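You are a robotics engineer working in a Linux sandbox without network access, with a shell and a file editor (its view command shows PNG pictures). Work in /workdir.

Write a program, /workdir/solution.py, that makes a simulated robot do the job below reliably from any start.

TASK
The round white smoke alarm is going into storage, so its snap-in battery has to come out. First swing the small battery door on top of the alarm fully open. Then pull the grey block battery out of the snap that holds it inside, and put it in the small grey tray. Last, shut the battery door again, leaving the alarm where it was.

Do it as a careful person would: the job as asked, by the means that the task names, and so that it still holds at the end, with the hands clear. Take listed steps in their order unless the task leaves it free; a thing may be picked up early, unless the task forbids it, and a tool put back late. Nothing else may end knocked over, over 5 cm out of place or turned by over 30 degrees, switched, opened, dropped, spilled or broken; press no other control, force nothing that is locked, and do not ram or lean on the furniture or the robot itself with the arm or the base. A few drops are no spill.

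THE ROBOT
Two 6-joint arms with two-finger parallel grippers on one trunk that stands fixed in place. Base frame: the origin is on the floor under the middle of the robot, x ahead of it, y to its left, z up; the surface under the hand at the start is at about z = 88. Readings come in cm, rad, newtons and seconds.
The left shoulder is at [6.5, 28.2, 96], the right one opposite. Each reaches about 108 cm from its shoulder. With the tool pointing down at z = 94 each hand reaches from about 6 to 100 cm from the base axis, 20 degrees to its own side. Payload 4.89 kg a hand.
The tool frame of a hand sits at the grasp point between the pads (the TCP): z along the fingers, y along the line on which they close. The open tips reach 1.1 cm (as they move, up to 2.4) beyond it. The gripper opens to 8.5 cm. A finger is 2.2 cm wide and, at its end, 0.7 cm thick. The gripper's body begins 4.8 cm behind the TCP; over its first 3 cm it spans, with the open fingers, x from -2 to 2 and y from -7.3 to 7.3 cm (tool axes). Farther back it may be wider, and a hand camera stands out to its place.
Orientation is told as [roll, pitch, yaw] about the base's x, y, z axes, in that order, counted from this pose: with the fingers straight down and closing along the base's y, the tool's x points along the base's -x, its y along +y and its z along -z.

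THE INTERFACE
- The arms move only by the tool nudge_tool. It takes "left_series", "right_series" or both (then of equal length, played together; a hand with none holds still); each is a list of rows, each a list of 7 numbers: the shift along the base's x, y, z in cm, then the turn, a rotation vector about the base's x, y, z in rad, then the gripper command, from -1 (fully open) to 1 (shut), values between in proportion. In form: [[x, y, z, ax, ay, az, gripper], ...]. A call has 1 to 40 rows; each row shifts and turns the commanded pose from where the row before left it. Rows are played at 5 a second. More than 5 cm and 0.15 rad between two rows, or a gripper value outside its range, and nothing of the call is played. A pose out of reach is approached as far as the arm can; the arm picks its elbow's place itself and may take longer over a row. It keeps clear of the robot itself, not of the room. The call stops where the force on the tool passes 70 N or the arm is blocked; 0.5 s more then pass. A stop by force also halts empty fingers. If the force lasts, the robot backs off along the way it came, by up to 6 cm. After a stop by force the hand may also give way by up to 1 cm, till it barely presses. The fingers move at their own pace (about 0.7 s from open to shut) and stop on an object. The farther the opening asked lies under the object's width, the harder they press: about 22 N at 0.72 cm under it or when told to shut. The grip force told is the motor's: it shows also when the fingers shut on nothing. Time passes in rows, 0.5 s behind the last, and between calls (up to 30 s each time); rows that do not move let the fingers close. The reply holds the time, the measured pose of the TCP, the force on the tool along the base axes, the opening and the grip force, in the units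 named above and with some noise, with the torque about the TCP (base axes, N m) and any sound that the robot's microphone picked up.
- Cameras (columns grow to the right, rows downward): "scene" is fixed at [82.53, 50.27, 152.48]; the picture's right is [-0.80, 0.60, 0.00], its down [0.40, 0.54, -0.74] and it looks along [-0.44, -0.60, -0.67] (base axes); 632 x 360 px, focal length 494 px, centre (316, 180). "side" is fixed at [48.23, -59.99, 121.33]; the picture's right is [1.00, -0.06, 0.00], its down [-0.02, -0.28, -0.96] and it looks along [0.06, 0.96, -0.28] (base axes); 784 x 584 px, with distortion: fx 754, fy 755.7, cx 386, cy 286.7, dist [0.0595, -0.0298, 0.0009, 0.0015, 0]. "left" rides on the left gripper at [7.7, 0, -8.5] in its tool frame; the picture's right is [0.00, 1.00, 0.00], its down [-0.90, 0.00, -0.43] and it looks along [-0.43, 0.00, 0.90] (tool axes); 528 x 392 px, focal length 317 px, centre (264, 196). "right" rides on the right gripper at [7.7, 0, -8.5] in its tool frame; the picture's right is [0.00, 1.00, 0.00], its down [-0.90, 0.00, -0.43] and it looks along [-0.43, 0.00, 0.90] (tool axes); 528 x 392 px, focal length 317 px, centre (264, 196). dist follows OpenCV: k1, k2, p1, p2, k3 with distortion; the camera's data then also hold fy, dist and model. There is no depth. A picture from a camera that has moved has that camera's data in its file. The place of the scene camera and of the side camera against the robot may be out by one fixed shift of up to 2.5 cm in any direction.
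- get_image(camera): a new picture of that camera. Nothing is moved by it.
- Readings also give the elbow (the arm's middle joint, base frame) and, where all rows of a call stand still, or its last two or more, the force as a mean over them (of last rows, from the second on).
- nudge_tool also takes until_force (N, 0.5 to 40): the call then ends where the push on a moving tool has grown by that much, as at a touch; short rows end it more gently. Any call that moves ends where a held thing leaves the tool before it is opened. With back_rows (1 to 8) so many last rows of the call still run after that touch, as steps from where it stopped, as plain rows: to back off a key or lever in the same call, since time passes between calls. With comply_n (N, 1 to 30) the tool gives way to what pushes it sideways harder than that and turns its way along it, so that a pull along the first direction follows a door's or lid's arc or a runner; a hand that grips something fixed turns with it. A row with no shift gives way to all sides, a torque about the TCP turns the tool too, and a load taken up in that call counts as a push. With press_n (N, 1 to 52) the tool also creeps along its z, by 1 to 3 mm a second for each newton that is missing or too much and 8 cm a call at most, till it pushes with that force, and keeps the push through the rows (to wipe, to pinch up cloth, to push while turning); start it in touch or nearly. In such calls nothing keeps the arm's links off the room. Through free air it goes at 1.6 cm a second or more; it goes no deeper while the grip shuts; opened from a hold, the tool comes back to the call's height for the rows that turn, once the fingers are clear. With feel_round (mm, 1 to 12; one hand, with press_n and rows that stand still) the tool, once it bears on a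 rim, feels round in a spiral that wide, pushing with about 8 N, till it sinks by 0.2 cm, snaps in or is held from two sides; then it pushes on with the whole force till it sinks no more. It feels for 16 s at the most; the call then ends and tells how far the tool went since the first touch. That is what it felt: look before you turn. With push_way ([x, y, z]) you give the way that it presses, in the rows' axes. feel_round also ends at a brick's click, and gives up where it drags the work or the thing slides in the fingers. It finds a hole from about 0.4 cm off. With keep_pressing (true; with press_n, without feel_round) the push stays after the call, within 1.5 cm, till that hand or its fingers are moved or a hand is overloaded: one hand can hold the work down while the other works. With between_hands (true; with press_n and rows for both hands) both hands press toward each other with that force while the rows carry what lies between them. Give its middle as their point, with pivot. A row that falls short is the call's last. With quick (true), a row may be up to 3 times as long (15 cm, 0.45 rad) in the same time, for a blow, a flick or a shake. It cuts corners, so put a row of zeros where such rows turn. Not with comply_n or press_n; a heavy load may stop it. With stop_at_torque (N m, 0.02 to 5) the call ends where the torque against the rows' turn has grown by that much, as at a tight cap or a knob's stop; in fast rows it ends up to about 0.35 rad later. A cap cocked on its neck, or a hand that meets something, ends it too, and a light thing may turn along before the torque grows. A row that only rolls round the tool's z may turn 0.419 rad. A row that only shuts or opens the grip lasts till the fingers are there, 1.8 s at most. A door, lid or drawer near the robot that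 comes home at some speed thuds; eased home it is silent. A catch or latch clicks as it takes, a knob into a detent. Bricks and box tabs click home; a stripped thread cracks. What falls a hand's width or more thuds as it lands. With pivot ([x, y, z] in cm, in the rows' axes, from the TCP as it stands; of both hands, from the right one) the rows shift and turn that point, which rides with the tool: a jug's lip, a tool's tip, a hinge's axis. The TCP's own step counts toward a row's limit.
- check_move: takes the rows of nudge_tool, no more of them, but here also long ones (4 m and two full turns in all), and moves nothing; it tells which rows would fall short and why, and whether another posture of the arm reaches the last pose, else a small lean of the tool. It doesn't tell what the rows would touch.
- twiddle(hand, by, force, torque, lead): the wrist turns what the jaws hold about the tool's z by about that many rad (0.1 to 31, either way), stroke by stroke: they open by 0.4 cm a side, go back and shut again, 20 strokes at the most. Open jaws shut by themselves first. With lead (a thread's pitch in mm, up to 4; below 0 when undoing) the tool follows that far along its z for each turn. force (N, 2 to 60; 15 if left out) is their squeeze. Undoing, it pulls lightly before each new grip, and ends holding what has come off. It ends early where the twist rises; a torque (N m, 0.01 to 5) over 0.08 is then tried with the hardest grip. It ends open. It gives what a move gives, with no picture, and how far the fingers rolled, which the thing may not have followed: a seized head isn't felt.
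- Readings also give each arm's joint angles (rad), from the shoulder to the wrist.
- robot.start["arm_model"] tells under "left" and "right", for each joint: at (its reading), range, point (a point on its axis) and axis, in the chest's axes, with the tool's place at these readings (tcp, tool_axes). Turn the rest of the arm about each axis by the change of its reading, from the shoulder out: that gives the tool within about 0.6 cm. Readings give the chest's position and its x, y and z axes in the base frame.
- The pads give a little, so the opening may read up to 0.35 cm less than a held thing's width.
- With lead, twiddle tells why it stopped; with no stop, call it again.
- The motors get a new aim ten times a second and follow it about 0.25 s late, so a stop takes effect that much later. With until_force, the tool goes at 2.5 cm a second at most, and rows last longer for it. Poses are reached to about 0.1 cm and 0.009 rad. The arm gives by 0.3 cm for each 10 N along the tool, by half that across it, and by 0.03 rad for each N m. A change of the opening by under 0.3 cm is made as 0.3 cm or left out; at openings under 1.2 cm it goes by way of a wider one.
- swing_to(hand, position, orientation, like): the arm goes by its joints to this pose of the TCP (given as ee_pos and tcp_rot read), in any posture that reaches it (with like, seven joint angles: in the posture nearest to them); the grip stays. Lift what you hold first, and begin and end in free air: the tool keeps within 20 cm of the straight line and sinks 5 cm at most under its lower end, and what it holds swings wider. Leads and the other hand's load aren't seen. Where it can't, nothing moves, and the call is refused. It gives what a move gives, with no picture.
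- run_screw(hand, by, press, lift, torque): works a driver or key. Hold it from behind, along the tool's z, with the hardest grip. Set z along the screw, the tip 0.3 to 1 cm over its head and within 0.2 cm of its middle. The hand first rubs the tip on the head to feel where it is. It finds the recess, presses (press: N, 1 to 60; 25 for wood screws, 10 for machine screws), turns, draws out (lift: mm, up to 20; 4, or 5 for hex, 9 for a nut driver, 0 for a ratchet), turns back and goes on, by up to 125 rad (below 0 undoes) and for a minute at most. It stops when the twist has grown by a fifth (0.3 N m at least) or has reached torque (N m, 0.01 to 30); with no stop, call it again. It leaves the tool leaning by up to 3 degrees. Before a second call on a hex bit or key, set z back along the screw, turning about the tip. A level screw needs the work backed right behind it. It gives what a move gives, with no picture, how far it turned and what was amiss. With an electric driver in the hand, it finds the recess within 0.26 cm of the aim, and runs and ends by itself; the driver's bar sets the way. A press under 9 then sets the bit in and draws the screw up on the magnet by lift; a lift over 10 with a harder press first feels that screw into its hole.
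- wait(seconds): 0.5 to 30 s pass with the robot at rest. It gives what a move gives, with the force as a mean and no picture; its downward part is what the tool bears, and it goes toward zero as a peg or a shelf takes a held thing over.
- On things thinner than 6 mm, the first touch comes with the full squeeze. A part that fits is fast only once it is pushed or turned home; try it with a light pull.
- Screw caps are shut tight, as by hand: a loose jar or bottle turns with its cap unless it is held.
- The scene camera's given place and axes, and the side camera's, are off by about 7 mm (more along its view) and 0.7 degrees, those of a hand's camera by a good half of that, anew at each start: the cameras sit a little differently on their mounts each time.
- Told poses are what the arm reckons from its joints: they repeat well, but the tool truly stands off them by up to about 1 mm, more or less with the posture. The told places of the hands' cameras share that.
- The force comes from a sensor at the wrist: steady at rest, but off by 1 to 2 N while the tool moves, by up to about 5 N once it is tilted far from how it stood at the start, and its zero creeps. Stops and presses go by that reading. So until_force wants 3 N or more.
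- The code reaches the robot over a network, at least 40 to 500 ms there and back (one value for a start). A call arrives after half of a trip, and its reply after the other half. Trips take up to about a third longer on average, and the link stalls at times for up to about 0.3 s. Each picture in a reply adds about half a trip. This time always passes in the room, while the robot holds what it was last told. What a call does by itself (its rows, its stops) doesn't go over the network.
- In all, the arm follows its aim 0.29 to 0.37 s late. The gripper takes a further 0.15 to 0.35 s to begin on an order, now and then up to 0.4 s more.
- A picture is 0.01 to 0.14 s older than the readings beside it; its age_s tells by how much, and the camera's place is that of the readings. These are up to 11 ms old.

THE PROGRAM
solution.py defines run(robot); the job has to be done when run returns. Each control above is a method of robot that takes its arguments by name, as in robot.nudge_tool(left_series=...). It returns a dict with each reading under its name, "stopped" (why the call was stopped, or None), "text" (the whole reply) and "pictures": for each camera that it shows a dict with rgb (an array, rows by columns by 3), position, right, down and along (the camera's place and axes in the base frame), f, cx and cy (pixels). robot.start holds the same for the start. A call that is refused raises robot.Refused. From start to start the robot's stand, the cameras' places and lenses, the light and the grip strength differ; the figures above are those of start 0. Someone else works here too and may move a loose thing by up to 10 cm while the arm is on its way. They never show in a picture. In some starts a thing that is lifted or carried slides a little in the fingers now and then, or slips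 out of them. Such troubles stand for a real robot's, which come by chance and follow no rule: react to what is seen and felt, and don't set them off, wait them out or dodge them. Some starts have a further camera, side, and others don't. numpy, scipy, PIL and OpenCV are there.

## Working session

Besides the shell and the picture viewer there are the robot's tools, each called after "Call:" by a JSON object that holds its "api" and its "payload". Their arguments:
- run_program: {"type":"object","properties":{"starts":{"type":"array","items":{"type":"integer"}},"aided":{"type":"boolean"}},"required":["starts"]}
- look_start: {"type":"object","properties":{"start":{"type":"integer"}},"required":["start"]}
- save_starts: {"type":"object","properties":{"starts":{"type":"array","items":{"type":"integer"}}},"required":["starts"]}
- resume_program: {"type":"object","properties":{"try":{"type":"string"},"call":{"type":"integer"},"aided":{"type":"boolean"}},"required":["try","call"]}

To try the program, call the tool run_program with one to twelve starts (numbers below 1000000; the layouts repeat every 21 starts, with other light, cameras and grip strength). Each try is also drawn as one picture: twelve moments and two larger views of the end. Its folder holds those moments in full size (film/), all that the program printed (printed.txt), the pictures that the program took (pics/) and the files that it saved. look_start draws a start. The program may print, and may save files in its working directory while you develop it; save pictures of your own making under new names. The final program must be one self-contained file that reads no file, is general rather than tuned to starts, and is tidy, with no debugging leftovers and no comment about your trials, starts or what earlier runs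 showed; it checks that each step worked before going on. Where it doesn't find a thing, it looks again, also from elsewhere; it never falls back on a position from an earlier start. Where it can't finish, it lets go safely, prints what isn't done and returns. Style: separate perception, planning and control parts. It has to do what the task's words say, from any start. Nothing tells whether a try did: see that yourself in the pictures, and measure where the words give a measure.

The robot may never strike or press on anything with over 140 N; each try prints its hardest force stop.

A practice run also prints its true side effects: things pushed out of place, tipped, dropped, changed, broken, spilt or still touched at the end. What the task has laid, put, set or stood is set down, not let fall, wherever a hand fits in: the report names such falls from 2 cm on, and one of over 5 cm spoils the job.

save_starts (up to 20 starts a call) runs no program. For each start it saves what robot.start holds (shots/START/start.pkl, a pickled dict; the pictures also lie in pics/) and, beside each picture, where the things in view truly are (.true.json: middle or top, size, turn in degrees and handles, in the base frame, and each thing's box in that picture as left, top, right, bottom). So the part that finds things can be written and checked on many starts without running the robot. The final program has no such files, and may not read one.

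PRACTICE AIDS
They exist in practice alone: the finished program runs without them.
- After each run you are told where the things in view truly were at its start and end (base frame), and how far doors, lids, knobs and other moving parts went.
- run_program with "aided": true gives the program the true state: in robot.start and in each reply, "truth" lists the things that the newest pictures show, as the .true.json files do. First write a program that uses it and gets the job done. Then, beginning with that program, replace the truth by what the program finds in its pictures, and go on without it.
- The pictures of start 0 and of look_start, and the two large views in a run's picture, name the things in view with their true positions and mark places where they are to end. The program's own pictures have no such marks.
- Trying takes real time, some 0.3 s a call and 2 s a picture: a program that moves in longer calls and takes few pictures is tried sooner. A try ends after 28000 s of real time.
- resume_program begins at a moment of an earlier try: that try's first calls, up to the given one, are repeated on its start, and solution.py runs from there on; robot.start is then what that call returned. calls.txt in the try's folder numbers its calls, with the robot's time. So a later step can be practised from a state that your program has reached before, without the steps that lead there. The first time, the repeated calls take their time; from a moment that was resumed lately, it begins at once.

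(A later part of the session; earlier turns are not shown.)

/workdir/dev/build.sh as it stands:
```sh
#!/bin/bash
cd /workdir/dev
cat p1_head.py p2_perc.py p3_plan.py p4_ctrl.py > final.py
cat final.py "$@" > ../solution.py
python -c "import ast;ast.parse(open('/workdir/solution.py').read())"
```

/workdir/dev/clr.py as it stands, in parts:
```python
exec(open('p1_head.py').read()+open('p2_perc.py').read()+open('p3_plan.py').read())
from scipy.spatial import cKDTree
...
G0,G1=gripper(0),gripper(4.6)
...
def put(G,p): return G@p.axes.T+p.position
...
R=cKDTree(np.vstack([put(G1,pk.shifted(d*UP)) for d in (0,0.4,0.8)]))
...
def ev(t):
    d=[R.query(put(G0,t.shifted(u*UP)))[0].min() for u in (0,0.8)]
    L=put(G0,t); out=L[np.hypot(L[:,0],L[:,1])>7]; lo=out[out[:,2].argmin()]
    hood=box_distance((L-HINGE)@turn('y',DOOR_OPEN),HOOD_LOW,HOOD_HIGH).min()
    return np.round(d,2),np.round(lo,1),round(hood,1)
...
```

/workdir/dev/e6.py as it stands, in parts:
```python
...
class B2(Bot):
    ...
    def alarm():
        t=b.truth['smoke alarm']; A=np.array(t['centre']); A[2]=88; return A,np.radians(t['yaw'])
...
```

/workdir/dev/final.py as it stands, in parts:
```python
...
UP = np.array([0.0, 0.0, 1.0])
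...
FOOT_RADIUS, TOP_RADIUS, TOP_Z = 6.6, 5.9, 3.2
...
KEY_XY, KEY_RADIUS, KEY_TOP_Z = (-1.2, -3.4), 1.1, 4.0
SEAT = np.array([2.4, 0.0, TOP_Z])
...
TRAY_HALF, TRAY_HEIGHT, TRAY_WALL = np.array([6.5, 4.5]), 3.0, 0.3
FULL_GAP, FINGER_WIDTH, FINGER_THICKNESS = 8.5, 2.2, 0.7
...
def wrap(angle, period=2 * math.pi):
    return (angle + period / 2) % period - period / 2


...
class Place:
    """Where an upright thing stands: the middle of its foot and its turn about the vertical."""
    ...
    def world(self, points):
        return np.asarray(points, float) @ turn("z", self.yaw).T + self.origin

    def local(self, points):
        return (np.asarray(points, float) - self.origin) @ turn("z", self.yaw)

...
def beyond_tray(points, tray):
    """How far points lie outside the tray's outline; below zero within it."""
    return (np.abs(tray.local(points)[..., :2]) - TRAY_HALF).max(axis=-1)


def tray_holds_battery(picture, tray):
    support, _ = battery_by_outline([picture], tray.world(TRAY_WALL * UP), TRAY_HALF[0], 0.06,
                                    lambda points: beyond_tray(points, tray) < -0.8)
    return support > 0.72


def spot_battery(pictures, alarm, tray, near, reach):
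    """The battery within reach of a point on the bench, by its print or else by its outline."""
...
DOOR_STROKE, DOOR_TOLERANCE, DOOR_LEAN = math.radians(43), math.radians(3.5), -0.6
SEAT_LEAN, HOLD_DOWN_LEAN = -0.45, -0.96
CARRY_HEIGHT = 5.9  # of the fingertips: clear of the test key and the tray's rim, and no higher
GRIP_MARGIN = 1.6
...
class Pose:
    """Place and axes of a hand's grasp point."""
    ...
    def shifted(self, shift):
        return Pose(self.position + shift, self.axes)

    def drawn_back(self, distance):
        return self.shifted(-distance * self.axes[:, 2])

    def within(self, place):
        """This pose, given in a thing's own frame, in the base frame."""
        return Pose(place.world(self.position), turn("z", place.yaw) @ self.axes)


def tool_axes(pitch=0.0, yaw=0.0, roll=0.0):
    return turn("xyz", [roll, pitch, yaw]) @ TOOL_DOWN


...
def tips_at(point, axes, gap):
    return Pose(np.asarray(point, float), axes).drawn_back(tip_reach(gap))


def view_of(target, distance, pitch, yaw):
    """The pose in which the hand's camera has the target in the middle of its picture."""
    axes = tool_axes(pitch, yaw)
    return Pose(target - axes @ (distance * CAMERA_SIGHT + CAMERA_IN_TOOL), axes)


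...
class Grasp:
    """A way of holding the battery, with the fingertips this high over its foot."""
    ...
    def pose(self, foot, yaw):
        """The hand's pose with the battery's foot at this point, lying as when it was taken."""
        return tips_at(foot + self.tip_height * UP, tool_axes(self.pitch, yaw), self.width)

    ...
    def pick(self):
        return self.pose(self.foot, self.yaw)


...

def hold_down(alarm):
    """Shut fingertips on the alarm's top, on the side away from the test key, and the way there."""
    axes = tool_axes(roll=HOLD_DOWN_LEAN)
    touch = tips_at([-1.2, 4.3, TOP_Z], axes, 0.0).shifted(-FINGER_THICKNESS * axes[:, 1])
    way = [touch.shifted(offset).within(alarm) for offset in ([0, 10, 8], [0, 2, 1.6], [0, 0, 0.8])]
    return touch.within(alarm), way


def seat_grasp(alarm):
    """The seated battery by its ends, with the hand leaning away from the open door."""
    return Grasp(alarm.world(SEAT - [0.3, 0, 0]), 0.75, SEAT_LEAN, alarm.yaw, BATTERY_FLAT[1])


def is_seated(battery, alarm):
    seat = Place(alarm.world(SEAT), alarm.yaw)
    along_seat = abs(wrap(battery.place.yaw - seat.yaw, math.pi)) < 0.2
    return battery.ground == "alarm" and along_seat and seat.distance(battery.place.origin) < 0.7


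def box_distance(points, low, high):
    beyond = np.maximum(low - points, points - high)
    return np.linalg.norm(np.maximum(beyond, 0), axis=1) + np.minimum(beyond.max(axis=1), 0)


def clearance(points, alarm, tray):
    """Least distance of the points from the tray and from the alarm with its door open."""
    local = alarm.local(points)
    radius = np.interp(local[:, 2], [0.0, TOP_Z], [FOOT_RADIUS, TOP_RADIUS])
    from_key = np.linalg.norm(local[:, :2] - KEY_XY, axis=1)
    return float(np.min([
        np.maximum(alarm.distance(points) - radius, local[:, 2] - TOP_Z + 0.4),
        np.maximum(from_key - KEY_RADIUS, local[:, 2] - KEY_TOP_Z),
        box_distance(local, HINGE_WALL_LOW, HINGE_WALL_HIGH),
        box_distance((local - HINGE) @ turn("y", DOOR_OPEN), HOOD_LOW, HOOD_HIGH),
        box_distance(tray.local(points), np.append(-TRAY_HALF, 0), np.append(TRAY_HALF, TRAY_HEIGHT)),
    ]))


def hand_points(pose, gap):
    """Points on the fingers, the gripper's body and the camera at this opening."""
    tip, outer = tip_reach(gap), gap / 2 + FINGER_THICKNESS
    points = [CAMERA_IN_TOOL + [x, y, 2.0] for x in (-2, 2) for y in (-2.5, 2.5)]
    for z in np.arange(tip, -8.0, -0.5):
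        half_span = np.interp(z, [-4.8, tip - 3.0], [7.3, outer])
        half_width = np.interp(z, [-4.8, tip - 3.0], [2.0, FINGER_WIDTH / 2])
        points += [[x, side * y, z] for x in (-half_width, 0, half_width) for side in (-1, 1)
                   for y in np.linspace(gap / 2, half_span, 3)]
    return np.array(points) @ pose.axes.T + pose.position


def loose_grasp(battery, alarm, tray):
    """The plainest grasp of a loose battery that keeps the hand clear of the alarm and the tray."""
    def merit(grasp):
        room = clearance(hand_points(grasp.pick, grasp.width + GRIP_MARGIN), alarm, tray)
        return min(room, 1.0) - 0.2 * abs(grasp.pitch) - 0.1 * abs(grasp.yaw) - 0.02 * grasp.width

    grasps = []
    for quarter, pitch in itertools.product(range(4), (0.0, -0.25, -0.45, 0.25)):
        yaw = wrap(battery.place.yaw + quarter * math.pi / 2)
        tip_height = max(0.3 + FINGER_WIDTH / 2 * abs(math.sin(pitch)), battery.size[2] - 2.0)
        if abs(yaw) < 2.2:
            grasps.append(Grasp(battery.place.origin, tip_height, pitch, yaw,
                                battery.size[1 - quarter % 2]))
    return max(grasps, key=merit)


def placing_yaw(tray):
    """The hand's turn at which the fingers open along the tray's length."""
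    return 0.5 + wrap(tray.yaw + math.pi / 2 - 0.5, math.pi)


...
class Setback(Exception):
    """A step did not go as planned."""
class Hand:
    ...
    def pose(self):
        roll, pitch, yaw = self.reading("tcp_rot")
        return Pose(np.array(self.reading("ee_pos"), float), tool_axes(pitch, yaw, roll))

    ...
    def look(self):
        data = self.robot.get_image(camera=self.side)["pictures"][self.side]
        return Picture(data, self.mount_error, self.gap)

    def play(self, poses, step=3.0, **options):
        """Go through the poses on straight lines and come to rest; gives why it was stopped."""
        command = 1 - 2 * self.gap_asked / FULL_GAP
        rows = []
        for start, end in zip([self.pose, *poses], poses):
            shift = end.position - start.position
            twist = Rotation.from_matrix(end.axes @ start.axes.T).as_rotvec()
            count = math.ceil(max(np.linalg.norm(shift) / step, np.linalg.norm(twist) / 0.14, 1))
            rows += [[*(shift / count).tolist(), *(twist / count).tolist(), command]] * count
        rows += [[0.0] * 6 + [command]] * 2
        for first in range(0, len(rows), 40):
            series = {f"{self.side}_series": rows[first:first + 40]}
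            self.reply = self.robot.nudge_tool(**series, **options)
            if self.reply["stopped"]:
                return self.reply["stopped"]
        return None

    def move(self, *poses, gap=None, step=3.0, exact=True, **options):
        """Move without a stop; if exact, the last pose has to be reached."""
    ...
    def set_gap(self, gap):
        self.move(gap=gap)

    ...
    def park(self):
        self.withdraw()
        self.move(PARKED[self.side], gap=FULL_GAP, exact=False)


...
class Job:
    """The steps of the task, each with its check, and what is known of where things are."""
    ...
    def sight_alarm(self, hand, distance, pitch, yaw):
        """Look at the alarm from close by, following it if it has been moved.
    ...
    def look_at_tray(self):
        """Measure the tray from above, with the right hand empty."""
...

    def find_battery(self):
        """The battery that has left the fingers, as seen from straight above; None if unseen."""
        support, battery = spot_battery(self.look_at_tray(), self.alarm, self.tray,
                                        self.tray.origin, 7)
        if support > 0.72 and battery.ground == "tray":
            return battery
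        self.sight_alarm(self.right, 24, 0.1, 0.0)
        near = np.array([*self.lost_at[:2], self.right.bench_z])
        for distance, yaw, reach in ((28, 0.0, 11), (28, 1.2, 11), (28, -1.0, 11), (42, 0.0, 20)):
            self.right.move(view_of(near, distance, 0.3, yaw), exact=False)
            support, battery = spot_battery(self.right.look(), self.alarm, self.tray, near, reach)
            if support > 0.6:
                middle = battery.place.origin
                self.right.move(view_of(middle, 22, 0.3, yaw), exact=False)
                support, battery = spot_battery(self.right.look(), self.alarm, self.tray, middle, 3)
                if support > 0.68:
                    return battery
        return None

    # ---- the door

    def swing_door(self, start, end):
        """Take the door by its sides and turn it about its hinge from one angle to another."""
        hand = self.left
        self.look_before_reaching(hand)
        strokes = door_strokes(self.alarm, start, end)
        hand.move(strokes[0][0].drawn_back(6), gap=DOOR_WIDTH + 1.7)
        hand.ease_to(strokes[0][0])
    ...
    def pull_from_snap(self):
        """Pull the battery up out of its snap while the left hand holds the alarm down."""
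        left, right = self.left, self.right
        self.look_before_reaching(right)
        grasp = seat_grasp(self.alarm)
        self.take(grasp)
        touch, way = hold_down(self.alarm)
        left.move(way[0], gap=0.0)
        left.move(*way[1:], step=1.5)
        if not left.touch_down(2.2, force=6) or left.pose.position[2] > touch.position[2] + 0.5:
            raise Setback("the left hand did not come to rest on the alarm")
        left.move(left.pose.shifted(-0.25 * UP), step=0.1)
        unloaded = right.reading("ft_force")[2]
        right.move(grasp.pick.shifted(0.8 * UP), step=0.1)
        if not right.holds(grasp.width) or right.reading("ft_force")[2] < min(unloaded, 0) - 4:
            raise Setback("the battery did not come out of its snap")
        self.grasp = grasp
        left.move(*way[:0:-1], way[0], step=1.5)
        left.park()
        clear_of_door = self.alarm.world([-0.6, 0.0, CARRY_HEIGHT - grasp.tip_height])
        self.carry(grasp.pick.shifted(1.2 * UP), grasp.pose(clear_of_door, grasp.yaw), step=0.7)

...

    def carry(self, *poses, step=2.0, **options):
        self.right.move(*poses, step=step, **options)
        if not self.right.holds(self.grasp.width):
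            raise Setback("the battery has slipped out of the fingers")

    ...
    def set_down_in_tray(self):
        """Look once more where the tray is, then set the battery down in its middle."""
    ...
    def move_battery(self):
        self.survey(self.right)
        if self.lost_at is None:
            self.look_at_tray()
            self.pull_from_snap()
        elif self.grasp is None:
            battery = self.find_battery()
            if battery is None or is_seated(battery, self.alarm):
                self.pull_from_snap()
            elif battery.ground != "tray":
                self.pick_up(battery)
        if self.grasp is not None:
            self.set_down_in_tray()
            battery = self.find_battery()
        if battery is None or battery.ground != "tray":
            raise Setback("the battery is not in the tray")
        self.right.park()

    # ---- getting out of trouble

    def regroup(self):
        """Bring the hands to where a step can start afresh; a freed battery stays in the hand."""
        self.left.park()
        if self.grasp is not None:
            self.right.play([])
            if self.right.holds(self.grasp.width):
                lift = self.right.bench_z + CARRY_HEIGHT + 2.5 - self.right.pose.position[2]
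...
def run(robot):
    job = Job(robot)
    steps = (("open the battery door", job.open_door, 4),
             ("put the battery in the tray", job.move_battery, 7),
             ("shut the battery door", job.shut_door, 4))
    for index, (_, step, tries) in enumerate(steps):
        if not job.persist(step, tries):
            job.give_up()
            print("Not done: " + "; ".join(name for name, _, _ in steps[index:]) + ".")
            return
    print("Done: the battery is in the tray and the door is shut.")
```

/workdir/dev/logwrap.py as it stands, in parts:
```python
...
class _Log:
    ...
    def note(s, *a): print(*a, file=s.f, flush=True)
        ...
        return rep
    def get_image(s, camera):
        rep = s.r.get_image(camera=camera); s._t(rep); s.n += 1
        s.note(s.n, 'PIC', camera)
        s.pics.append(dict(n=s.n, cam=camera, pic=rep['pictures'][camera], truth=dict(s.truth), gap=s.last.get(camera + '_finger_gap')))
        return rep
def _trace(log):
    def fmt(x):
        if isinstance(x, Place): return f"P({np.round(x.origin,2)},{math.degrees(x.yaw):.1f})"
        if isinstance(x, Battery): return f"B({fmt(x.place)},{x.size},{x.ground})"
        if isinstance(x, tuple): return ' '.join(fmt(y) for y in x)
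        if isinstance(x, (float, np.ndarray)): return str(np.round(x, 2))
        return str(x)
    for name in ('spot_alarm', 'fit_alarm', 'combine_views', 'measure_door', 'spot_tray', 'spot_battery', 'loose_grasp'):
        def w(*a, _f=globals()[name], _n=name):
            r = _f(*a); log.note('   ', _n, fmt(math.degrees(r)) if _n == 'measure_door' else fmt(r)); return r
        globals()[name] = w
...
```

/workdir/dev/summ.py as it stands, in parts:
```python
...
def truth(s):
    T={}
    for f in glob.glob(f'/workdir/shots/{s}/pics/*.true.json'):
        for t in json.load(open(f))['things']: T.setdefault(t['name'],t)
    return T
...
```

```bash
cd /workdir/dev && python - <<'E'
s=open('p3_plan.py').read()
s=s.replace("SEAT_LEAN, HOLD_DOWN_LEAN = -0.45, -0.96\n","SEAT_LEAN = -0.45\nHOLD_DOWN_SPOT, HOLD_DOWN_LEAN, HOLD_DOWN_YAW = np.array([1.3, 5.1, TOP_Z]), -0.98, -0.2\n")
i=s.index('def hold_down('); j=s.index('def seat_grasp')
s=s[:i]+'''def hold_down(alarm):
    """Shut fingertips near the edge of the alarm's top, away from the test key, and the way there.
    The hand lies low, which keeps it clear of the hand that holds the battery."""
    axes = tool_axes(yaw=HOLD_DOWN_YAW, roll=HOLD_DOWN_LEAN)
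    touch = tips_at(HOLD_DOWN_SPOT, axes, 0.0).shifted(-FINGER_THICKNESS * axes[:, 1])
    way = [touch.shifted(offset).within(alarm) for offset in ([0, 10, 8], [0, 2, 1.6], [0, 0, 0.8])]
    return touch.within(alarm), way


'''+s[j:]
i=s.index('def is_seated('); j=s.index('def box_distance')
s=s[:i]+'''def is_seated(battery, alarm):
    along_seat = abs(wrap(battery.place.yaw - alarm.yaw, math.pi)) < 0.2
    return along_seat and np.linalg.norm(alarm.local(battery.place.origin) - SEAT) < 0.7


def lies_in_tray(battery, tray):
    foot = battery.place.origin
    return beyond_tray(foot, tray) < -1.0 and foot[2] - tray.origin[2] < TRAY_WALL + 0.6


'''+s[j:]
s=s.replace('''    from_key = np.linalg.norm(local[:, :2] - KEY_XY, axis=1)
''','''    from_key = np.linalg.norm(local[:, :2] - KEY_XY, axis=1)
    from_wall = np.abs(beyond_tray(points, tray) + TRAY_WALL / 2)
''')
s=s.replace('''        box_distance(tray.local(points), np.append(-TRAY_HALF, 0), np.append(TRAY_HALF, TRAY_HEIGHT)),
''','''        np.maximum(from_wall - TRAY_WALL, local[:, 2] - TRAY_HEIGHT),
''')
s=s.replace('''        points += [[x, side * y, z] for x in (-half_width, 0, half_width) for side in (-1, 1)
                   for y in np.linspace(gap / 2, half_span, 3)]
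''','''        points += [[x, side * y, z] for x in np.linspace(-half_width, half_width, 6)
                   for y in np.linspace(gap / 2, half_span, 4) for side in (-1, 1)]
''')
i=s.index('def loose_grasp('); j=s.index('def placing_yaw')
s=s[:i]+'''def loose_grasps(battery, alarm, tray):
    """Grasps of a loose battery; first the plainest of those that keep clear of alarm and tray."""
    rated = []
    for quarter, pitch, raised, aside in itertools.product(
            range(4), (0.0, -0.25, -0.45, 0.25), (0.0, 0.4, 0.7), (0.0, -0.7, 0.7)):
        yaw = wrap(battery.place.yaw + quarter * math.pi / 2)
        lowest = max(0.3 + FINGER_WIDTH / 2 * abs(math.sin(pitch)), battery.size[2] - 2.0)
        if abs(yaw) > 2.2 or lowest + raised > battery.size[2] - 0.65:
            continue
        foot = Place(battery.place.origin, yaw).world([aside, 0.0, 0.0])
        grasp = Grasp(foot, lowest + raised, pitch, yaw, battery.size[1 - quarter % 2])
        room = clearance(hand_points(grasp.pick, grasp.width + GRIP_MARGIN), alarm, tray)
        oddness = np.abs([pitch, yaw, raised, aside, grasp.width]) @ [0.2, 0.1, 0.5, 0.3, 0.02]
        rated.append((oddness - min(room, 0.7), grasp))
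    return [grasp for _, grasp in sorted(rated, key=lambda pair: pair[0])]


def way_up(grasp, alarm):
    """Poses that lift the battery to carrying height, and away from the door if that is near."""
    foot = alarm.local(grasp.foot)
    if np.linalg.norm(foot - SEAT) < 3.0:
        foot[0] = -0.6
    foot[2] = max(CARRY_HEIGHT - min(grasp.tip_height, 0.8), foot[2] + 1.2)
    return [grasp.pick.shifted(1.2 * UP), grasp.pose(alarm.world(foot), grasp.yaw)]


'''+s[j:]
s=s.replace('''    def within(self, place):''','''    def step_to(self, other):
        """The shift and the rotation vector that lead from this pose to another."""
        twist = Rotation.from_matrix(other.axes @ self.axes.T).as_rotvec()
        return np.concatenate([other.position - self.position, twist])

    def within(self, place):''')
open('p3_plan.py','w').write(s)

s=open('p4_ctrl.py').read()
s=s.replace('''            shift = end.position - start.position
            twist = Rotation.from_matrix(end.axes @ start.axes.T).as_rotvec()
            count = math.ceil(max(np.linalg.norm(shift) / step, np.linalg.norm(twist) / 0.14, 1))
            rows += [[*(shift / count).tolist(), *(twist / count).tolist(), command]] * count
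''','''            way = start.step_to(end)
            length, angle = np.linalg.norm(way.reshape(2, 3), axis=1)
            count = math.ceil(max(length / step, angle / 0.14, 1))
            rows += [[*(way / count).tolist(), command]] * count
''')
s=s.replace('''    def play(self, poses''','''    def can_reach(self, *poses):
        rows = [[*start.step_to(end).tolist(), -1.0]
                for start, end in zip([self.pose, *poses], poses)]
        return "fall short" not in self.robot.check_move(**{f"{self.side}_series": rows})["text"]

    def play(self, poses''')
i=s.index('    def find_battery('); j=s.index('    # ---- the door')
s=s[:i]+'''    def battery_is_in_tray(self):
        picture = self.look_at_tray()
        return tray_holds_battery(picture, self.tray)

    def look_for_battery(self, near, distance, reach):
        """Look at a place from three sides; gives the battery if it is within reach of it."""
        pictures = []
        for yaw in (1.1, -1.1, 0.0):
            self.right.move(view_of(near, distance, 0.1, yaw), gap=FULL_GAP, exact=False)
            pictures.append(self.right.look())
        on_bench = np.array([*near[:2], self.right.bench_z])
        return spot_battery(pictures, self.alarm, self.tray, on_bench, reach)

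    def find_battery(self):
        """The battery that has left the fingers; None if it is not seen."""
        self.sight_alarm(self.right, 24, 0.1, 0.0)
        near = np.array([*self.lost_at[:2], self.right.bench_z])
        for distance, reach in ((28, 10), (40, 20)):
            rough = self.look_for_battery(near, distance, reach)
            battery = rough and self.look_for_battery(rough.place.origin, 23, 3)
            if battery is not None:
                return battery
        return None

'''+s[j:]
i=s.index('        clear_of_door = '); j=s.index('    def carry(')
s=s[:i]+'''        self.carry(*way_up(grasp, self.alarm), step=0.7)

    def pick_up(self, battery):
        for grasp in loose_grasps(battery, self.alarm, self.tray):
            if self.right.can_reach(grasp.pick.drawn_back(9), grasp.pick):
                self.right.move(grasp.pick.drawn_back(9))
                self.take(grasp)
                self.grasp = grasp
                self.carry(*way_up(grasp, self.alarm), step=0.7)
                return
        raise Setback("the battery lies out of reach")

    def retrieve_battery(self):
        """Take the battery again from wherever it has come to lie, unless that is the tray."""
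        battery = self.find_battery()
        if battery is None or is_seated(battery, self.alarm):
            self.pull_from_snap()
        elif not lies_in_tray(battery, self.tray):
            self.pick_up(battery)

'''+s[j:]
i=s.index('        elif self.grasp is None:\n            battery = self.find'); j=s.index('    # ---- getting out')
s=s[:i]+'''        elif self.grasp is None and not self.battery_is_in_tray():
            self.retrieve_battery()
        if self.grasp is not None:
            self.set_down_in_tray()
            if not self.battery_is_in_tray():
                raise Setback("the battery is not seen in the tray")
        self.right.park()

'''+s[j:]
s=s.replace('job.move_battery, 7','job.move_battery, 8')
open('p4_ctrl.py','w').write(s)

s=open('logwrap.py').read()
s=s.replace("{x.size},{x.ground})","{x.size})").replace("'spot_battery', 'loose_grasp')","'battery_by_print', 'battery_by_outline')")
s=s.replace("    def get_image(s, camera):","    def check_move(s, **k):\n        rep = s.r.check_move(**k); s.n += 1; s.note(s.n, 'CHECK', rep['text'][:60]); return rep\n    def get_image(s, camera):")
open('logwrap.py','w').write(s)
E
cat > d1.py <<'E'
# forced releases: the battery is let go at chosen points of the carry, as a slip would
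def _setup(log):
    key = int(abs(log.start['left_ee_pos'][0] * 100)) 
    log.note('key', key)
    case = _PLAN.get(key, _PLAN.get(None))
    state = {'n': 0}
    orig = Job.set_down_in_tray
    def dropping(job):
        if state['n'] < len(case):
            frame, off, yaw, pitch = case[state['n']]; state['n'] += 1
            base = job.alarm if frame == 'A' else job.tray
            job.right.move(tips_at(base.world(off), tool_axes(pitch, yaw), job.grasp.width), step=2, exact=False)
            job.right.set_gap(job.grasp.width + 1.2)
            job.right.move(job.right.pose.drawn_back(2.5), exact=False)
            job.right.set_gap(0.0)
            log.note('DROPPED', frame, off, log.truth.get('old nine volt battery'))
            raise Setback('forced drop')
        orig(job)
    Job.set_down_in_tray = dropping
    P = Job.persist
    Job.persist = lambda job, step, tries: P(job, step, tries + len(case))
    T = Job.take
    def take(job, grasp): log.note('TAKE', grasp); T(job, grasp)
    Job.take = take
E
cat > plan1.py <<'E'
_PLAN = {4987: [('A',[0.2,0,5.7],0,-0.45),('A',[-1.8,-3.4,5.9],0.4,-0.2),('A',[-2.8,-6.0,5.9],0.6,-0.1),('T',[0,4.6,5.9],1.57,-0.2)],
         5149: [('A',[1.6,0,5.2],0,-0.45),('A',[-0.6,0,5.9],0,-0.45),('A',[-2.5,-5.0,5.9],0.5,-0.1),('T',[0,5.3,5.9],1.57,0.45)],
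         4803: [('A',[2.1,0,4.6],0,-0.45),('A',[-1.5,-2,5.9],0.2,-0.3),('A',[-3.2,-7,5.9],0.7,0.0),('T',[0,4.0,5.9],1.57,0.0)]}
E
cat > clr4.py <<'E'
from clr import *
t,way=hold_down(A)
print(ev(t.shifted(-0.1*UP)))
for a,b in zip(way,way[1:]):
    print(min(R.query(put(G0,Pose(a.position*(1-u)+b.position*u,a.axes)))[0].min() for u in np.linspace(0,1,11)))
E
python clr4.py; ./build.sh logwrap.py plan1.py d1.py; awk 'length>100' final.py
```

```text
(array([1.28, 1.26]), array([ 4.3, 14.6,  3.3]), np.float64(2.3))
2.36624343940099
1.2718598617734447
```

Call:
{"api": "run_program", "payload": {"starts": [13,14,15], "aided": true}}

```text
start 13: the program ran to its end; ended at 487 s after 248 calls; force stops 0; side effects: none; picture: runs/016_start13/film.png
truly, at the start (base frame, cm): smoke alarm battery door middle [74.9, 7.0, 92.8], turned to -0.0 degrees (shut 0.0, open 120.0); smoke alarm middle [73.0, 7.0, 90.5], turned 0.0 degrees; screw tray middle [67.0, -11.0, 89.5], turned 0.0 degrees; vise handle middle [43.5, 52.0, 97.9], turned to 0.0 degrees (shut 0.0, open 2970.0); vise jaw middle [54.5, 52.0, 97.0], slid to 0.0 (shut 0.0, open 6.6); cross head screwdriver middle [73.0, -38.0, 89.4], turned 3.0 degrees; voltage tester power key middle [77.5, 25.7, 91.1], slid to -0.0 (shut 0.0, open 0.4); voltage tester middle [80.7, 26.3, 89.3], turned -80.0 degrees; smoke alarm test key middle [71.8, 3.6, 91.6], slid to -0.0 (shut 0.0, open 0.4); cordless driver middle [86.9, -32.8, 101.7], turned 170.0 degrees; laser measure clear key middle [78.3, 39.7, 91.3], slid to -0.0 (shut 0.0, open 0.4); laser measure measure key middle [80.6, 39.2, 91.3], slid to -0.0 (shut 0.0, open 0.4); laser measure middle [82.0, 39.0, 89.4], turned -100.0 degrees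; battery pack middle [87.0, -32.0, 90.3], turned 170.0 degrees; pack a release key middle [86.1, -37.4, 90.7], slid to -0.0 (shut 0.0, open 0.4)
truly, at the end (base frame, cm): smoke alarm battery door middle [74.8, 7.0, 92.8], turned to -0.0 degrees (shut 0.0, open 120.0); smoke alarm middle [72.9, 7.0, 90.5], turned 0.0 degrees; old nine volt battery middle [67.1, -11.4, 89.2], turned -89.0 degrees; screw tray middle [67.1, -11.2, 89.5], turned 1.0 degrees; vise handle middle [43.5, 52.0, 97.9], turned to 0.0 degrees (shut 0.0, open 2970.0); vise jaw middle [54.5, 52.0, 97.0], slid to 0.0 (shut 0.0, open 6.6); voltage tester power key middle [77.5, 25.7, 91.1], slid to -0.0 (shut 0.0, open 0.4); cross head screwdriver middle [73.0, -38.0, 89.4], turned 3.0 degrees; laser measure clear key middle [78.3, 39.7, 91.3], slid to -0.0 (shut 0.0, open 0.4); laser measure measure key middle [80.6, 39.2, 91.3], slid to -0.0 (shut 0.0, open 0.4); voltage tester middle [80.7, 26.3, 89.3], turned -80.0 degrees; cordless driver middle [86.9, -32.8, 101.7], turned 170.0 degrees; laser measure middle [82.0, 39.0, 89.4], turned -100.0 degrees; smoke alarm test key middle [71.7, 3.6, 91.6], slid to -0.0 (shut 0.0, open 0.4)
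truly, parts that move: smoke alarm battery door turns from 0 (shut) to 120 (open) degrees: -0 at the start, -0 to 120 on the way, -0 at the end; vise handle turns from 0 (shut) to 2970 (open) degrees: 0 at the start, 0 to 0 on the way, 0 at the end; vise jaw slides from 0 (shut) to 66 (open) mm: 0 at the start, 0 to 0 on the way, 0 at the end; voltage tester power key slides from 0 (shut) to 4 (open) mm: -0 at the start, -0 to -0 on the way, -0 at the end; smoke alarm test key slides from 0 (shut) to 4 (open) mm: -0 at the start, -0 to 0.3 on the way, -0 at the end; laser measure clear key slides from 0 (shut) to 4 (open) mm: -0 at the start, -0 to -0 on the way, -0 at the end; laser measure measure key slides from 0 (shut) to 4 (open) mm: -0 at the start, -0 to -0 on the way, -0 at the end; pack a release key slides from 0 (shut) to 4 (open) mm: -0 at the start, -0 to -0 on the way, -0 at the end
Setback: forced drop.
Setback: forced drop.
Setback: forced drop.
Setback: forced drop.
Done: the battery is in the tray and the door is shut.

start 14: the program ran to its end; ended at 779 s after 364 calls; force stops 0; side effects: smoke alarm was pushed out of place; picture: runs/016_start14/film.png
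truly, at the start (base frame, cm): smoke alarm battery door middle [69.9, 7.0, 92.8], turned to -0.0 degrees (shut 0.0, open 120.0); smoke alarm middle [68.0, 7.0, 90.5], turned 0.0 degrees; old nine volt battery middle [70.4, 7.0, 92.1], turned 0.0 degrees; screw tray middle [62.0, -11.0, 89.5], turned 0.0 degrees; voltage tester power key middle [72.5, 25.7, 91.1], slid to -0.0 (shut 0.0, open 0.4); smoke alarm test key middle [66.8, 3.6, 91.6], slid to -0.0 (shut 0.0, open 0.4); vise jaw middle [49.5, 52.0, 97.0], slid to 0.0 (shut 0.0, open 6.6); voltage tester middle [75.7, 26.3, 89.3], turned -80.0 degrees; vise handle middle [38.5, 52.0, 97.9], turned to 0.0 degrees (shut 0.0, open 2970.0); laser measure clear key middle [73.3, 39.7, 91.3], slid to -0.0 (shut 0.0, open 0.4); laser measure measure key middle [75.6, 39.2, 91.3], slid to -0.0 (shut 0.0, open 0.4); laser measure middle [77.0, 39.0, 89.4], turned -100.0 degrees; driver clutch middle [81.5, -35.0, 111.9], turned to 120.0 degrees (shut 0.0, open 120.0); driver direction switch middle [81.8, -30.7, 104.9], slid to 0.0 (shut 0.0, open 0.8); cross head screwdriver middle [68.0, -38.0, 89.4], turned 3.0 degrees; cordless driver middle [81.9, -32.8, 101.7], turned 170.0 degrees
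truly, at the end (base frame, cm): smoke alarm battery door middle [69.2, 8.6, 92.8], turned to -0.0 degrees (shut 0.0, open 120.0); smoke alarm middle [68.0, 10.1, 90.5], turned -52.0 degrees; old nine volt battery middle [62.0, -10.7, 89.2], turned -179.0 degrees; screw tray middle [62.0, -11.0, 89.5], turned 0.0 degrees; vise jaw middle [49.5, 52.0, 97.0], slid to 0.0 (shut 0.0, open 6.6); vise handle middle [38.5, 52.0, 97.9], turned to 0.0 degrees (shut 0.0, open 2970.0); driver clutch middle [81.5, -35.0, 111.9], turned to 120.0 degrees (shut 0.0, open 120.0); voltage tester power key middle [72.5, 25.7, 91.1], slid to -0.0 (shut 0.0, open 0.4); laser measure clear key middle [73.3, 39.7, 91.3], slid to -0.0 (shut 0.0, open 0.4); driver direction switch middle [81.8, -30.7, 104.9], slid to 0.0 (shut 0.0, open 0.8); cross head screwdriver middle [68.0, -38.0, 89.4], turned 3.0 degrees; cordless driver middle [81.9, -32.8, 101.7], turned 170.0 degrees; laser measure measure key middle [75.6, 39.2, 91.3], slid to -0.0 (shut 0.0, open 0.4); smoke alarm test key middle [64.6, 8.9, 91.6], slid to -0.0 (shut 0.0, open 0.4); driver trigger middle [81.8, -33.2, 103.1], slid to -0.0 (shut 0.0, open 0.8); voltage tester middle [75.7, 26.3, 89.3], turned -80.0 degrees
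truly, parts that move: smoke alarm battery door turns from 0 (shut) to 120 (open) degrees: -0 at the start, -0 to 120 on the way, -0 at the end; voltage tester power key slides from 0 (shut) to 4 (open) mm: -0 at the start, -0 to -0 on the way, -0 at the end; smoke alarm test key slides from 0 (shut) to 4 (open) mm: -0 at the start, -0 to -0 on the way, -0 at the end; vise jaw slides from 0 (shut) to 66 (open) mm: 0 at the start, 0 to 0 on the way, 0 at the end; vise handle turns from 0 (shut) to 2970 (open) degrees: 0 at the start, 0 to 0 on the way, 0 at the end; laser measure clear key slides from 0 (shut) to 4 (open) mm: -0 at the start, -0 to -0 on the way, -0 at the end; laser measure measure key slides from 0 (shut) to 4 (open) mm: -0 at the start, -0 to -0 on the way, -0 at the end; driver clutch turns from 0 (shut) to 120 (open) degrees: 120 at the start, 120 to 120 on the way, 120 at the end
Setback: forced drop.
Setback: forced drop.
Setback: forced drop.
Setback: the right fingers closed to 0.0 cm, not 4.6.
Setback: the right fingers closed to 0.1 cm, not 4.6.
Setback: the right fingers closed to 0.0 cm, not 4.6.
Setback: forced drop.
Done: the battery is in the tray and the door is shut.

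start 15: the program ran to its end; ended at 526 s after 250 calls; force stops 0; side effects: none; picture: runs/016_start15/film.png
truly, at the start (base frame, cm): smoke alarm battery door middle [74.9, 7.0, 92.8], turned to -0.0 degrees (shut 0.0, open 120.0); smoke alarm middle [73.0, 7.0, 90.5], turned 0.0 degrees; screw tray middle [67.0, -11.0, 89.5], turned 0.0 degrees; vise handle middle [43.5, 52.0, 97.9], turned to 0.0 degrees (shut 0.0, open 2970.0); smoke alarm test key middle [71.8, 3.6, 91.6], slid to -0.0 (shut 0.0, open 0.4); vise jaw middle [54.5, 52.0, 97.0], slid to 0.0 (shut 0.0, open 6.6); cross head screwdriver middle [73.0, -38.0, 89.4], turned 3.0 degrees; driver direction switch middle [86.8, -30.7, 104.9], slid to 0.0 (shut 0.0, open 0.8); driver clutch middle [86.5, -35.0, 111.9], turned to 120.0 degrees (shut 0.0, open 120.0); cordless driver middle [86.9, -32.8, 101.7], turned 170.0 degrees; driver trigger middle [86.8, -33.2, 103.1], slid to -0.0 (shut 0.0, open 0.8); voltage tester power key middle [77.5, 25.7, 91.1], slid to -0.0 (shut 0.0, open 0.4); driver chuck middle [85.0, -43.1, 107.9], turned to 0.0 degrees (shut 0.0, open 360.0); laser measure clear key middle [78.3, 39.7, 91.3], slid to -0.0 (shut 0.0, open 0.4); battery pack middle [87.0, -32.0, 90.3], turned 170.0 degrees; voltage tester middle [80.7, 26.3, 89.3], turned -80.0 degrees
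truly, at the end (base frame, cm): smoke alarm battery door middle [75.0, 7.7, 92.8], turned to -0.0 degrees (shut 0.0, open 120.0); smoke alarm middle [73.1, 7.8, 90.5], turned -1.0 degrees; old nine volt battery middle [67.8, -8.9, 89.7], turned -21.0 degrees; screw tray middle [67.0, -11.0, 89.5], turned 0.0 degrees; vise handle middle [43.5, 52.0, 97.9], turned to 0.0 degrees (shut 0.0, open 2970.0); vise jaw middle [54.5, 52.0, 97.0], slid to 0.0 (shut 0.0, open 6.6); voltage tester power key middle [77.5, 25.7, 91.1], slid to -0.0 (shut 0.0, open 0.4); cross head screwdriver middle [73.0, -38.0, 89.4], turned 3.0 degrees; driver clutch middle [86.5, -35.0, 111.9], turned to 120.0 degrees (shut 0.0, open 120.0); driver direction switch middle [86.8, -30.7, 104.9], slid to 0.0 (shut 0.0, open 0.8); laser measure measure key middle [80.6, 39.2, 91.3], slid to -0.0 (shut 0.0, open 0.4); voltage tester middle [80.7, 26.3, 89.3], turned -80.0 degrees; cordless driver middle [86.9, -32.8, 101.7], turned 170.0 degrees; driver trigger middle [86.8, -33.2, 103.1], slid to -0.0 (shut 0.0, open 0.8); driver chuck middle [85.0, -43.1, 107.9], turned to 0.0 degrees (shut 0.0, open 360.0); laser measure middle [82.0, 39.0, 89.4], turned -100.0 degrees
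truly, parts that move: smoke alarm battery door turns from 0 (shut) to 120 (open) degrees: -0 at the start, -0 to 120 on the way, -0 at the end; vise handle turns from 0 (shut) to 2970 (open) degrees: 0 at the start, 0 to 0 on the way, 0 at the end; smoke alarm test key slides from 0 (shut) to 4 (open) mm: -0 at the start, -0 to -0 on the way, -0 at the end; vise jaw slides from 0 (shut) to 66 (open) mm: 0 at the start, 0 to 0 on the way, 0 at the end; driver direction switch slides from 0 (shut) to 8 (open) mm: 0 at the start, 0 to 0 on the way, 0 at the end; driver clutch turns from 0 (shut) to 120 (open) degrees: 120 at the start, 120 to 120 on the way, 120 at the end; driver trigger slides from 0 (shut) to 8 (open) mm: -0 at the start, -0 to -0 on the way, -0 at the end; voltage tester power key slides from 0 (shut) to 4 (open) mm: -0 at the start, -0 to -0 on the way, -0 at the end
Setback: forced drop.
Setback: forced drop.
Setback: the right hand was stopped: stopped in row 1 (right hand): the held thing left the tool; the commanded pose is now the measured one.
Setback: forced drop.
Setback: forced drop.
Done: the battery is in the tray and the door is shut.
```

```bash
cd /workdir && f(){ grep -v "spot_alarm\|fit_alarm\|PIC\|spot_tray\| left p" $1 | sed -e 's/np.float64//g; s/ F=\[[^]]*\]//; s/ gf=[0-9.]*//; s/the commanded pose.*//' | cut -c1-220; }; f runs/016_start14/log.txt | awk '/DROPPED/{n++} n==3' | grep -A4 "DROPPED\|TAKE\|battery_by" | grep -v "^--" | head -62
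```

```text
DROPPED A [-2.5, -5.0, 5.9] {'name': 'old nine volt battery', 'centre': [62.2, -2.3, 88.8], 'size': [2.6, 4.6, 1.7], 'yaw': -105.0, 'tilt': 180, 'foot_top_z': [88.0, 89.7]}
151 t=309.1 right p=[65.19, 1.83, 98.75] r=[0.003, -0.099, 0.498] gap=0.0 door=120.0 A=[68.1, 6.9, 90.5] -1.0 0 B=[62.2, -2.3, 88.8] -105.0 180  
152 t=311.3 right p=[64.84, 1.63, 102.76] r=[0.003, -0.099, 0.498] gap=0.0 door=120.0 A=[68.1, 6.9, 90.5] -1.0 0 B=[62.2, -2.3, 88.8] -105.0 180  
153 t=314.9 right p=[48.06, -22.0, 120.01] r=[0.005, -0.003, -0.002] gap=8.51 door=120.0 A=[68.1, 6.9, 90.5] -1.0 0 B=[62.2, -2.3, 88.8] -105.0 180  
154 t=317.6 right p=[62.47, -10.84, 107.44] r=[0.0, 0.302, 0.003] gap=8.51 door=120.0 A=[68.1, 6.9, 90.5] -1.0 0 B=[62.2, -2.3, 88.8] -105.0 180  
    battery_by_outline 0.6 B(P([ 66.4  -14.67  88.45],87.2),(1.7, 4.6, 2.6))
156 t=321.1 right p=[66.84, 7.06, 104.71] r=[-0.004, 0.103, -0.01] gap=8.51 door=120.0 A=[68.1, 6.9, 90.5] -1.0 0 B=[62.2, -2.3, 88.8] -105.0 180  
158 t=324.9 right p=[63.98, -0.56, 105.29] r=[0.005, 0.1, 1.098] gap=8.51 door=120.0 A=[68.1, 6.9, 90.5] -1.0 0 B=[62.2, -2.3, 88.8] -105.0 180  
160 t=329.6 right p=[63.93, 4.22, 105.31] r=[-0.005, 0.1, -1.098] gap=8.51 door=120.0 A=[68.1, 6.9, 90.5] -1.0 0 B=[62.2, -2.3, 88.8] -105.0 180  
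162 t=332.7 right p=[62.56, 1.87, 105.28] r=[0.003, 0.1, 0.0] gap=8.51 door=120.0 A=[68.1, 6.9, 90.5] -1.0 0 B=[62.2, -2.3, 88.8] -105.0 180  
    battery_by_print B(P([71.89 10.36 90.23],132.0),(2.6, 4.6, 1.7))
164 t=339.1 right p=[71.46, 9.54, 102.65] r=[0.002, 0.098, 1.1] gap=8.51 door=120.0 A=[68.1, 6.9, 90.5] -1.0 0 B=[62.2, -2.3, 88.8] -105.0 180  
166 t=343.7 right p=[71.4, 11.11, 102.65] r=[0.004, 0.099, -1.103] gap=8.51 door=120.0 A=[68.1, 6.9, 90.5] -1.0 0 B=[62.2, -2.3, 88.8] -105.0 180  
168 t=346.8 right p=[70.95, 10.41, 102.63] r=[-0.007, 0.101, -0.002] gap=8.51 door=120.0 A=[68.1, 6.9, 90.5] -1.0 0 B=[62.2, -2.3, 88.8] -105.0 180  
    battery_by_print None
    battery_by_outline 0.15 B(P([74.16 11.65 88.15],-70.7),(2.6, 4.6, 1.7))
170 t=351.7 right p=[62.18, -4.14, 116.58] r=[-0.002, 0.103, 1.103] gap=8.51 door=120.0 A=[68.1, 6.9, 90.5] -1.0 0 B=[62.2, -2.3, 88.8] -105.0 180  
172 t=356.4 right p=[62.17, 7.89, 116.58] r=[0.005, 0.096, -1.098] gap=8.51 door=120.0 A=[68.1, 6.9, 90.5] -1.0 0 B=[62.2, -2.3, 88.8] -105.0 180  
174 t=359.5 right p=[58.54, 1.77, 116.56] r=[-0.005, 0.103, -0.003] gap=8.51 door=120.0 A=[68.1, 6.9, 90.5] -1.0 0 B=[62.2, -2.3, 88.8] -105.0 180  
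    battery_by_print B(P([71.64 10.34 90.74],128.0),(2.6, 4.6, 1.7))
176 t=368.5 right p=[71.13, 9.46, 103.26] r=[0.005, 0.1, 1.099] gap=8.51 door=120.0 A=[68.1, 6.9, 90.5] -1.0 0 B=[62.2, -2.3, 88.8] -105.0 180  
178 t=373.2 right p=[71.13, 11.23, 103.0] r=[-0.006, 0.096, -1.096] gap=8.51 door=120.0 A=[68.1, 6.9, 90.5] -1.0 0 B=[62.2, -2.3, 88.8] -105.0 180  
180 t=376.4 right p=[70.62, 10.31, 103.23] r=[0.005, 0.101, 0.002] gap=8.51 door=120.0 A=[68.1, 6.9, 90.5] -1.0 0 B=[62.2, -2.3, 88.8] -105.0 180  
    battery_by_print None
    battery_by_outline 0.14 B(P([74.21 11.64 88.15],-72.9),(2.6, 4.6, 1.7))
182 t=380.7 right p=[63.18, 7.1, 99.55] r=[-0.002, -0.445, -0.016] gap=8.51 door=120.0 A=[68.1, 6.9, 90.5] -1.0 0 B=[62.2, -2.3, 88.8] -105.0 180  
TAKE Grasp(foot=array([70.22062293,  6.95584601, 91.34644841]), tip_height=0.75, pitch=-0.45, yaw=(-0.011778624742304702), width=4.6)
184 t=383.4 right p=[67.08, 7.01, 98.56] r=[0.002, -0.457, -0.018] gap=6.24 door=120.0 A=[68.1, 6.9, 90.5] -1.0 0 B=[62.2, -2.3, 88.8] -105.0 180  
185 t=386.5 right p=[69.25, 7.01, 94.03] r=[0.005, -0.448, -0.011] gap=6.24 door=120.0 A=[68.1, 6.9, 90.5] -1.0 0 B=[62.2, -2.3, 88.8] -105.0 180  
186 t=388.1 right p=[69.25, 7.02, 94.04] r=[-0.004, -0.445, -0.007] gap=4.93 door=120.0 A=[68.1, 6.9, 90.5] -1.0 0 B=[62.2, -2.3, 88.8] -105.0 180  
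187 t=390.1 right p=[69.26, 7.02, 94.05] r=[-0.004, -0.445, -0.007] gap=0.0 door=120.0 A=[68.1, 6.9, 90.5] -1.0 0 B=[62.2, -2.3, 88.8] -105.0 180  
    battery_by_outline 0.59 B(P([ 56.76 -14.34  88.45],82.3),(1.7, 2.6, 4.6))
194 t=405.8 right p=[66.81, 7.04, 104.72] r=[-0.003, 0.102, -0.012] gap=8.51 door=120.0 A=[68.1, 6.9, 90.5] -1.0 0 B=[62.2, -2.3, 88.8] -105.0 180  
196 t=409.6 right p=[69.08, 4.62, 105.31] r=[0.004, 0.099, 1.1] gap=8.51 door=120.0 A=[68.1, 6.9, 90.5] -1.0 0 B=[62.2, -2.3, 88.8] -105.0 180  
198 t=414.2 right p=[69.02, 9.26, 105.24] r=[-0.003, 0.101, -1.101] gap=8.51 door=120.0 A=[68.1, 6.9, 90.5] -1.0 0 B=[62.2, -2.3, 88.8] -105.0 180  
200 t=417.3 right p=[67.64, 6.92, 105.27] r=[0.005, 0.101, -0.005] gap=8.51 door=120.0 A=[68.1, 6.9, 90.5] -1.0 0 B=[62.2, -2.3, 88.8] -105.0 180  
    battery_by_print None
    battery_by_outline 0.25 B(P([75.93  4.38 88.15],2.6),(1.7, 2.6, 4.6))
202 t=425.5 right p=[67.1, 0.98, 116.56] r=[0.0, 0.094, 1.099] gap=8.51 door=120.0 A=[68.1, 6.9, 90.5] -1.0 0 B=[62.2, -2.3, 88.8] -105.0 180  
204 t=427.7 right p=[66.99, 4.66, 116.37] r=[-0.002, 0.094, 0.415] gap=8.51 door=120.0 A=[68.1, 6.9, 90.5] -1.0 0 B=[62.2, -2.3, 88.8] -105.0 180  
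206 t=429.8 right p=[63.51, 6.94, 116.6] r=[0.002, 0.098, 0.0] gap=8.51 door=120.0 A=[68.1, 6.9, 90.5] -1.0 0 B=[62.2, -2.3, 88.8] -105.0 180  
    battery_by_print B(P([71.65 10.2  91.16],136.0),(2.6, 4.6, 1.7))
208 t=438.7 right p=[71.29, 9.37, 103.55] r=[0.003, 0.103, 1.104] gap=8.51 door=120.0 A=[68.1, 6.9, 90.5] -1.0 0 B=[62.2, -2.3, 88.8] -105.0 180  
210 t=443.3 right p=[71.23, 10.93, 103.59] r=[-0.007, 0.101, -1.101] gap=8.51 door=120.0 A=[68.1, 6.9, 90.5] -1.0 0 B=[62.2, -2.3, 88.8] -105.0 180  
212 t=446.4 right p=[70.67, 10.24, 103.55] r=[0.003, 0.098, 0.002] gap=8.51 door=120.0 A=[68.1, 6.9, 90.5] -1.0 0 B=[62.2, -2.3, 88.8] -105.0 180  
    battery_by_print B(P([71.81 10.27 90.92],128.0),(2.6, 4.6, 1.7))
214 CHECK every row is in reach
215 t=450.9 right p=[71.79, 10.27, 102.48] r=[-0.002, 0.0, -0.909] gap=8.51 door=120.0 A=[68.1, 6.9, 90.5] -1.0 0 B=[62.2, -2.3, 88.8] -105.0 180  
TAKE Grasp(foot=array([71.80533738, 10.27321434, 90.91655496]), tip_height=0.3, pitch=0.0, yaw=(-0.9075712110370517), width=4.6)
216 t=452.5 right p=[71.82, 10.28, 98.43] r=[-0.002, 0.0, -0.909] gap=6.24 door=120.0 A=[68.1, 6.9, 90.5] -1.0 0 B=[62.2, -2.3, 88.8] -105.0 180  
217 t=455.9 right p=[71.77, 10.22, 93.39] r=[0.005, 0.004, -0.909] gap=6.24 door=120.0 A=[68.1, 6.9, 90.5] -1.0 0 B=[62.2, -2.3, 88.8] -105.0 180  
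218 t=457.3 right p=[71.77, 10.22, 93.29] r=[0.005, 0.004, -0.909] gap=4.93 door=120.0 A=[68.1, 6.9, 90.5] -1.0 0 B=[62.2, -2.3, 88.8] -105.0 180  
219 t=459.2 right p=[71.8, 10.23, 93.72] r=[0.004, -0.004, -0.911] gap=0.13 door=109.0 A=[68.2, 9.9, 90.5] -53.0 0 B=[62.2, -2.3, 88.8] -105.0 180  
    battery_by_outline 0.58 B(P([ 56.5  -13.89  88.45],17.4),(1.7, 2.6, 4.6))
226 t=475.7 right p=[66.88, 7.09, 104.76] r=[-0.003, 0.106, -0.023] gap=8.51 door=108.9 A=[68.2, 9.9, 90.5] -52.0 0 B=[62.2, -2.3, 88.8] -105.0 180  
228 t=479.3 right p=[67.47, 10.95, 104.69] r=[0.002, 0.099, -0.906] gap=8.51 door=108.9 A=[68.2, 9.9, 90.5] -52.0 0 B=[62.2, -2.3, 88.8] -105.0 180  
230 t=484.5 right p=[70.61, 8.0, 105.27] r=[0.002, 0.096, 1.094] gap=8.51 door=108.9 A=[68.2, 9.9, 90.5] -52.0 0 B=[62.2, -2.3, 88.8] -105.0 180  
232 t=489.2 right p=[70.6, 12.6, 105.31] r=[-0.002, 0.096, -1.096] gap=8.51 door=108.9 A=[68.2, 9.9, 90.5] -52.0 0 B=[62.2, -2.3, 88.8] -105.0 180  
    battery_by_print None
    battery_by_outline 0.24 B(P([72.77 20.86 88.15],-6.1),(2.6, 4.6, 1.7))
236 t=499.6 right p=[68.84, 6.83, 111.5] r=[0.002, 0.096, 0.62] gap=8.51 door=108.9 A=[68.2, 9.9, 90.5] -52.0 0 B=[62.2, -2.3, 88.8] -105.0 180  
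238 t=500.9 right p=[68.75, 7.1, 111.68] r=[0.002, 0.093, 0.552] gap=8.51 door=108.9 A=[68.2, 9.9, 90.5] -52.0 0 B=[62.2, -2.3, 88.8] -105.0 180  
```

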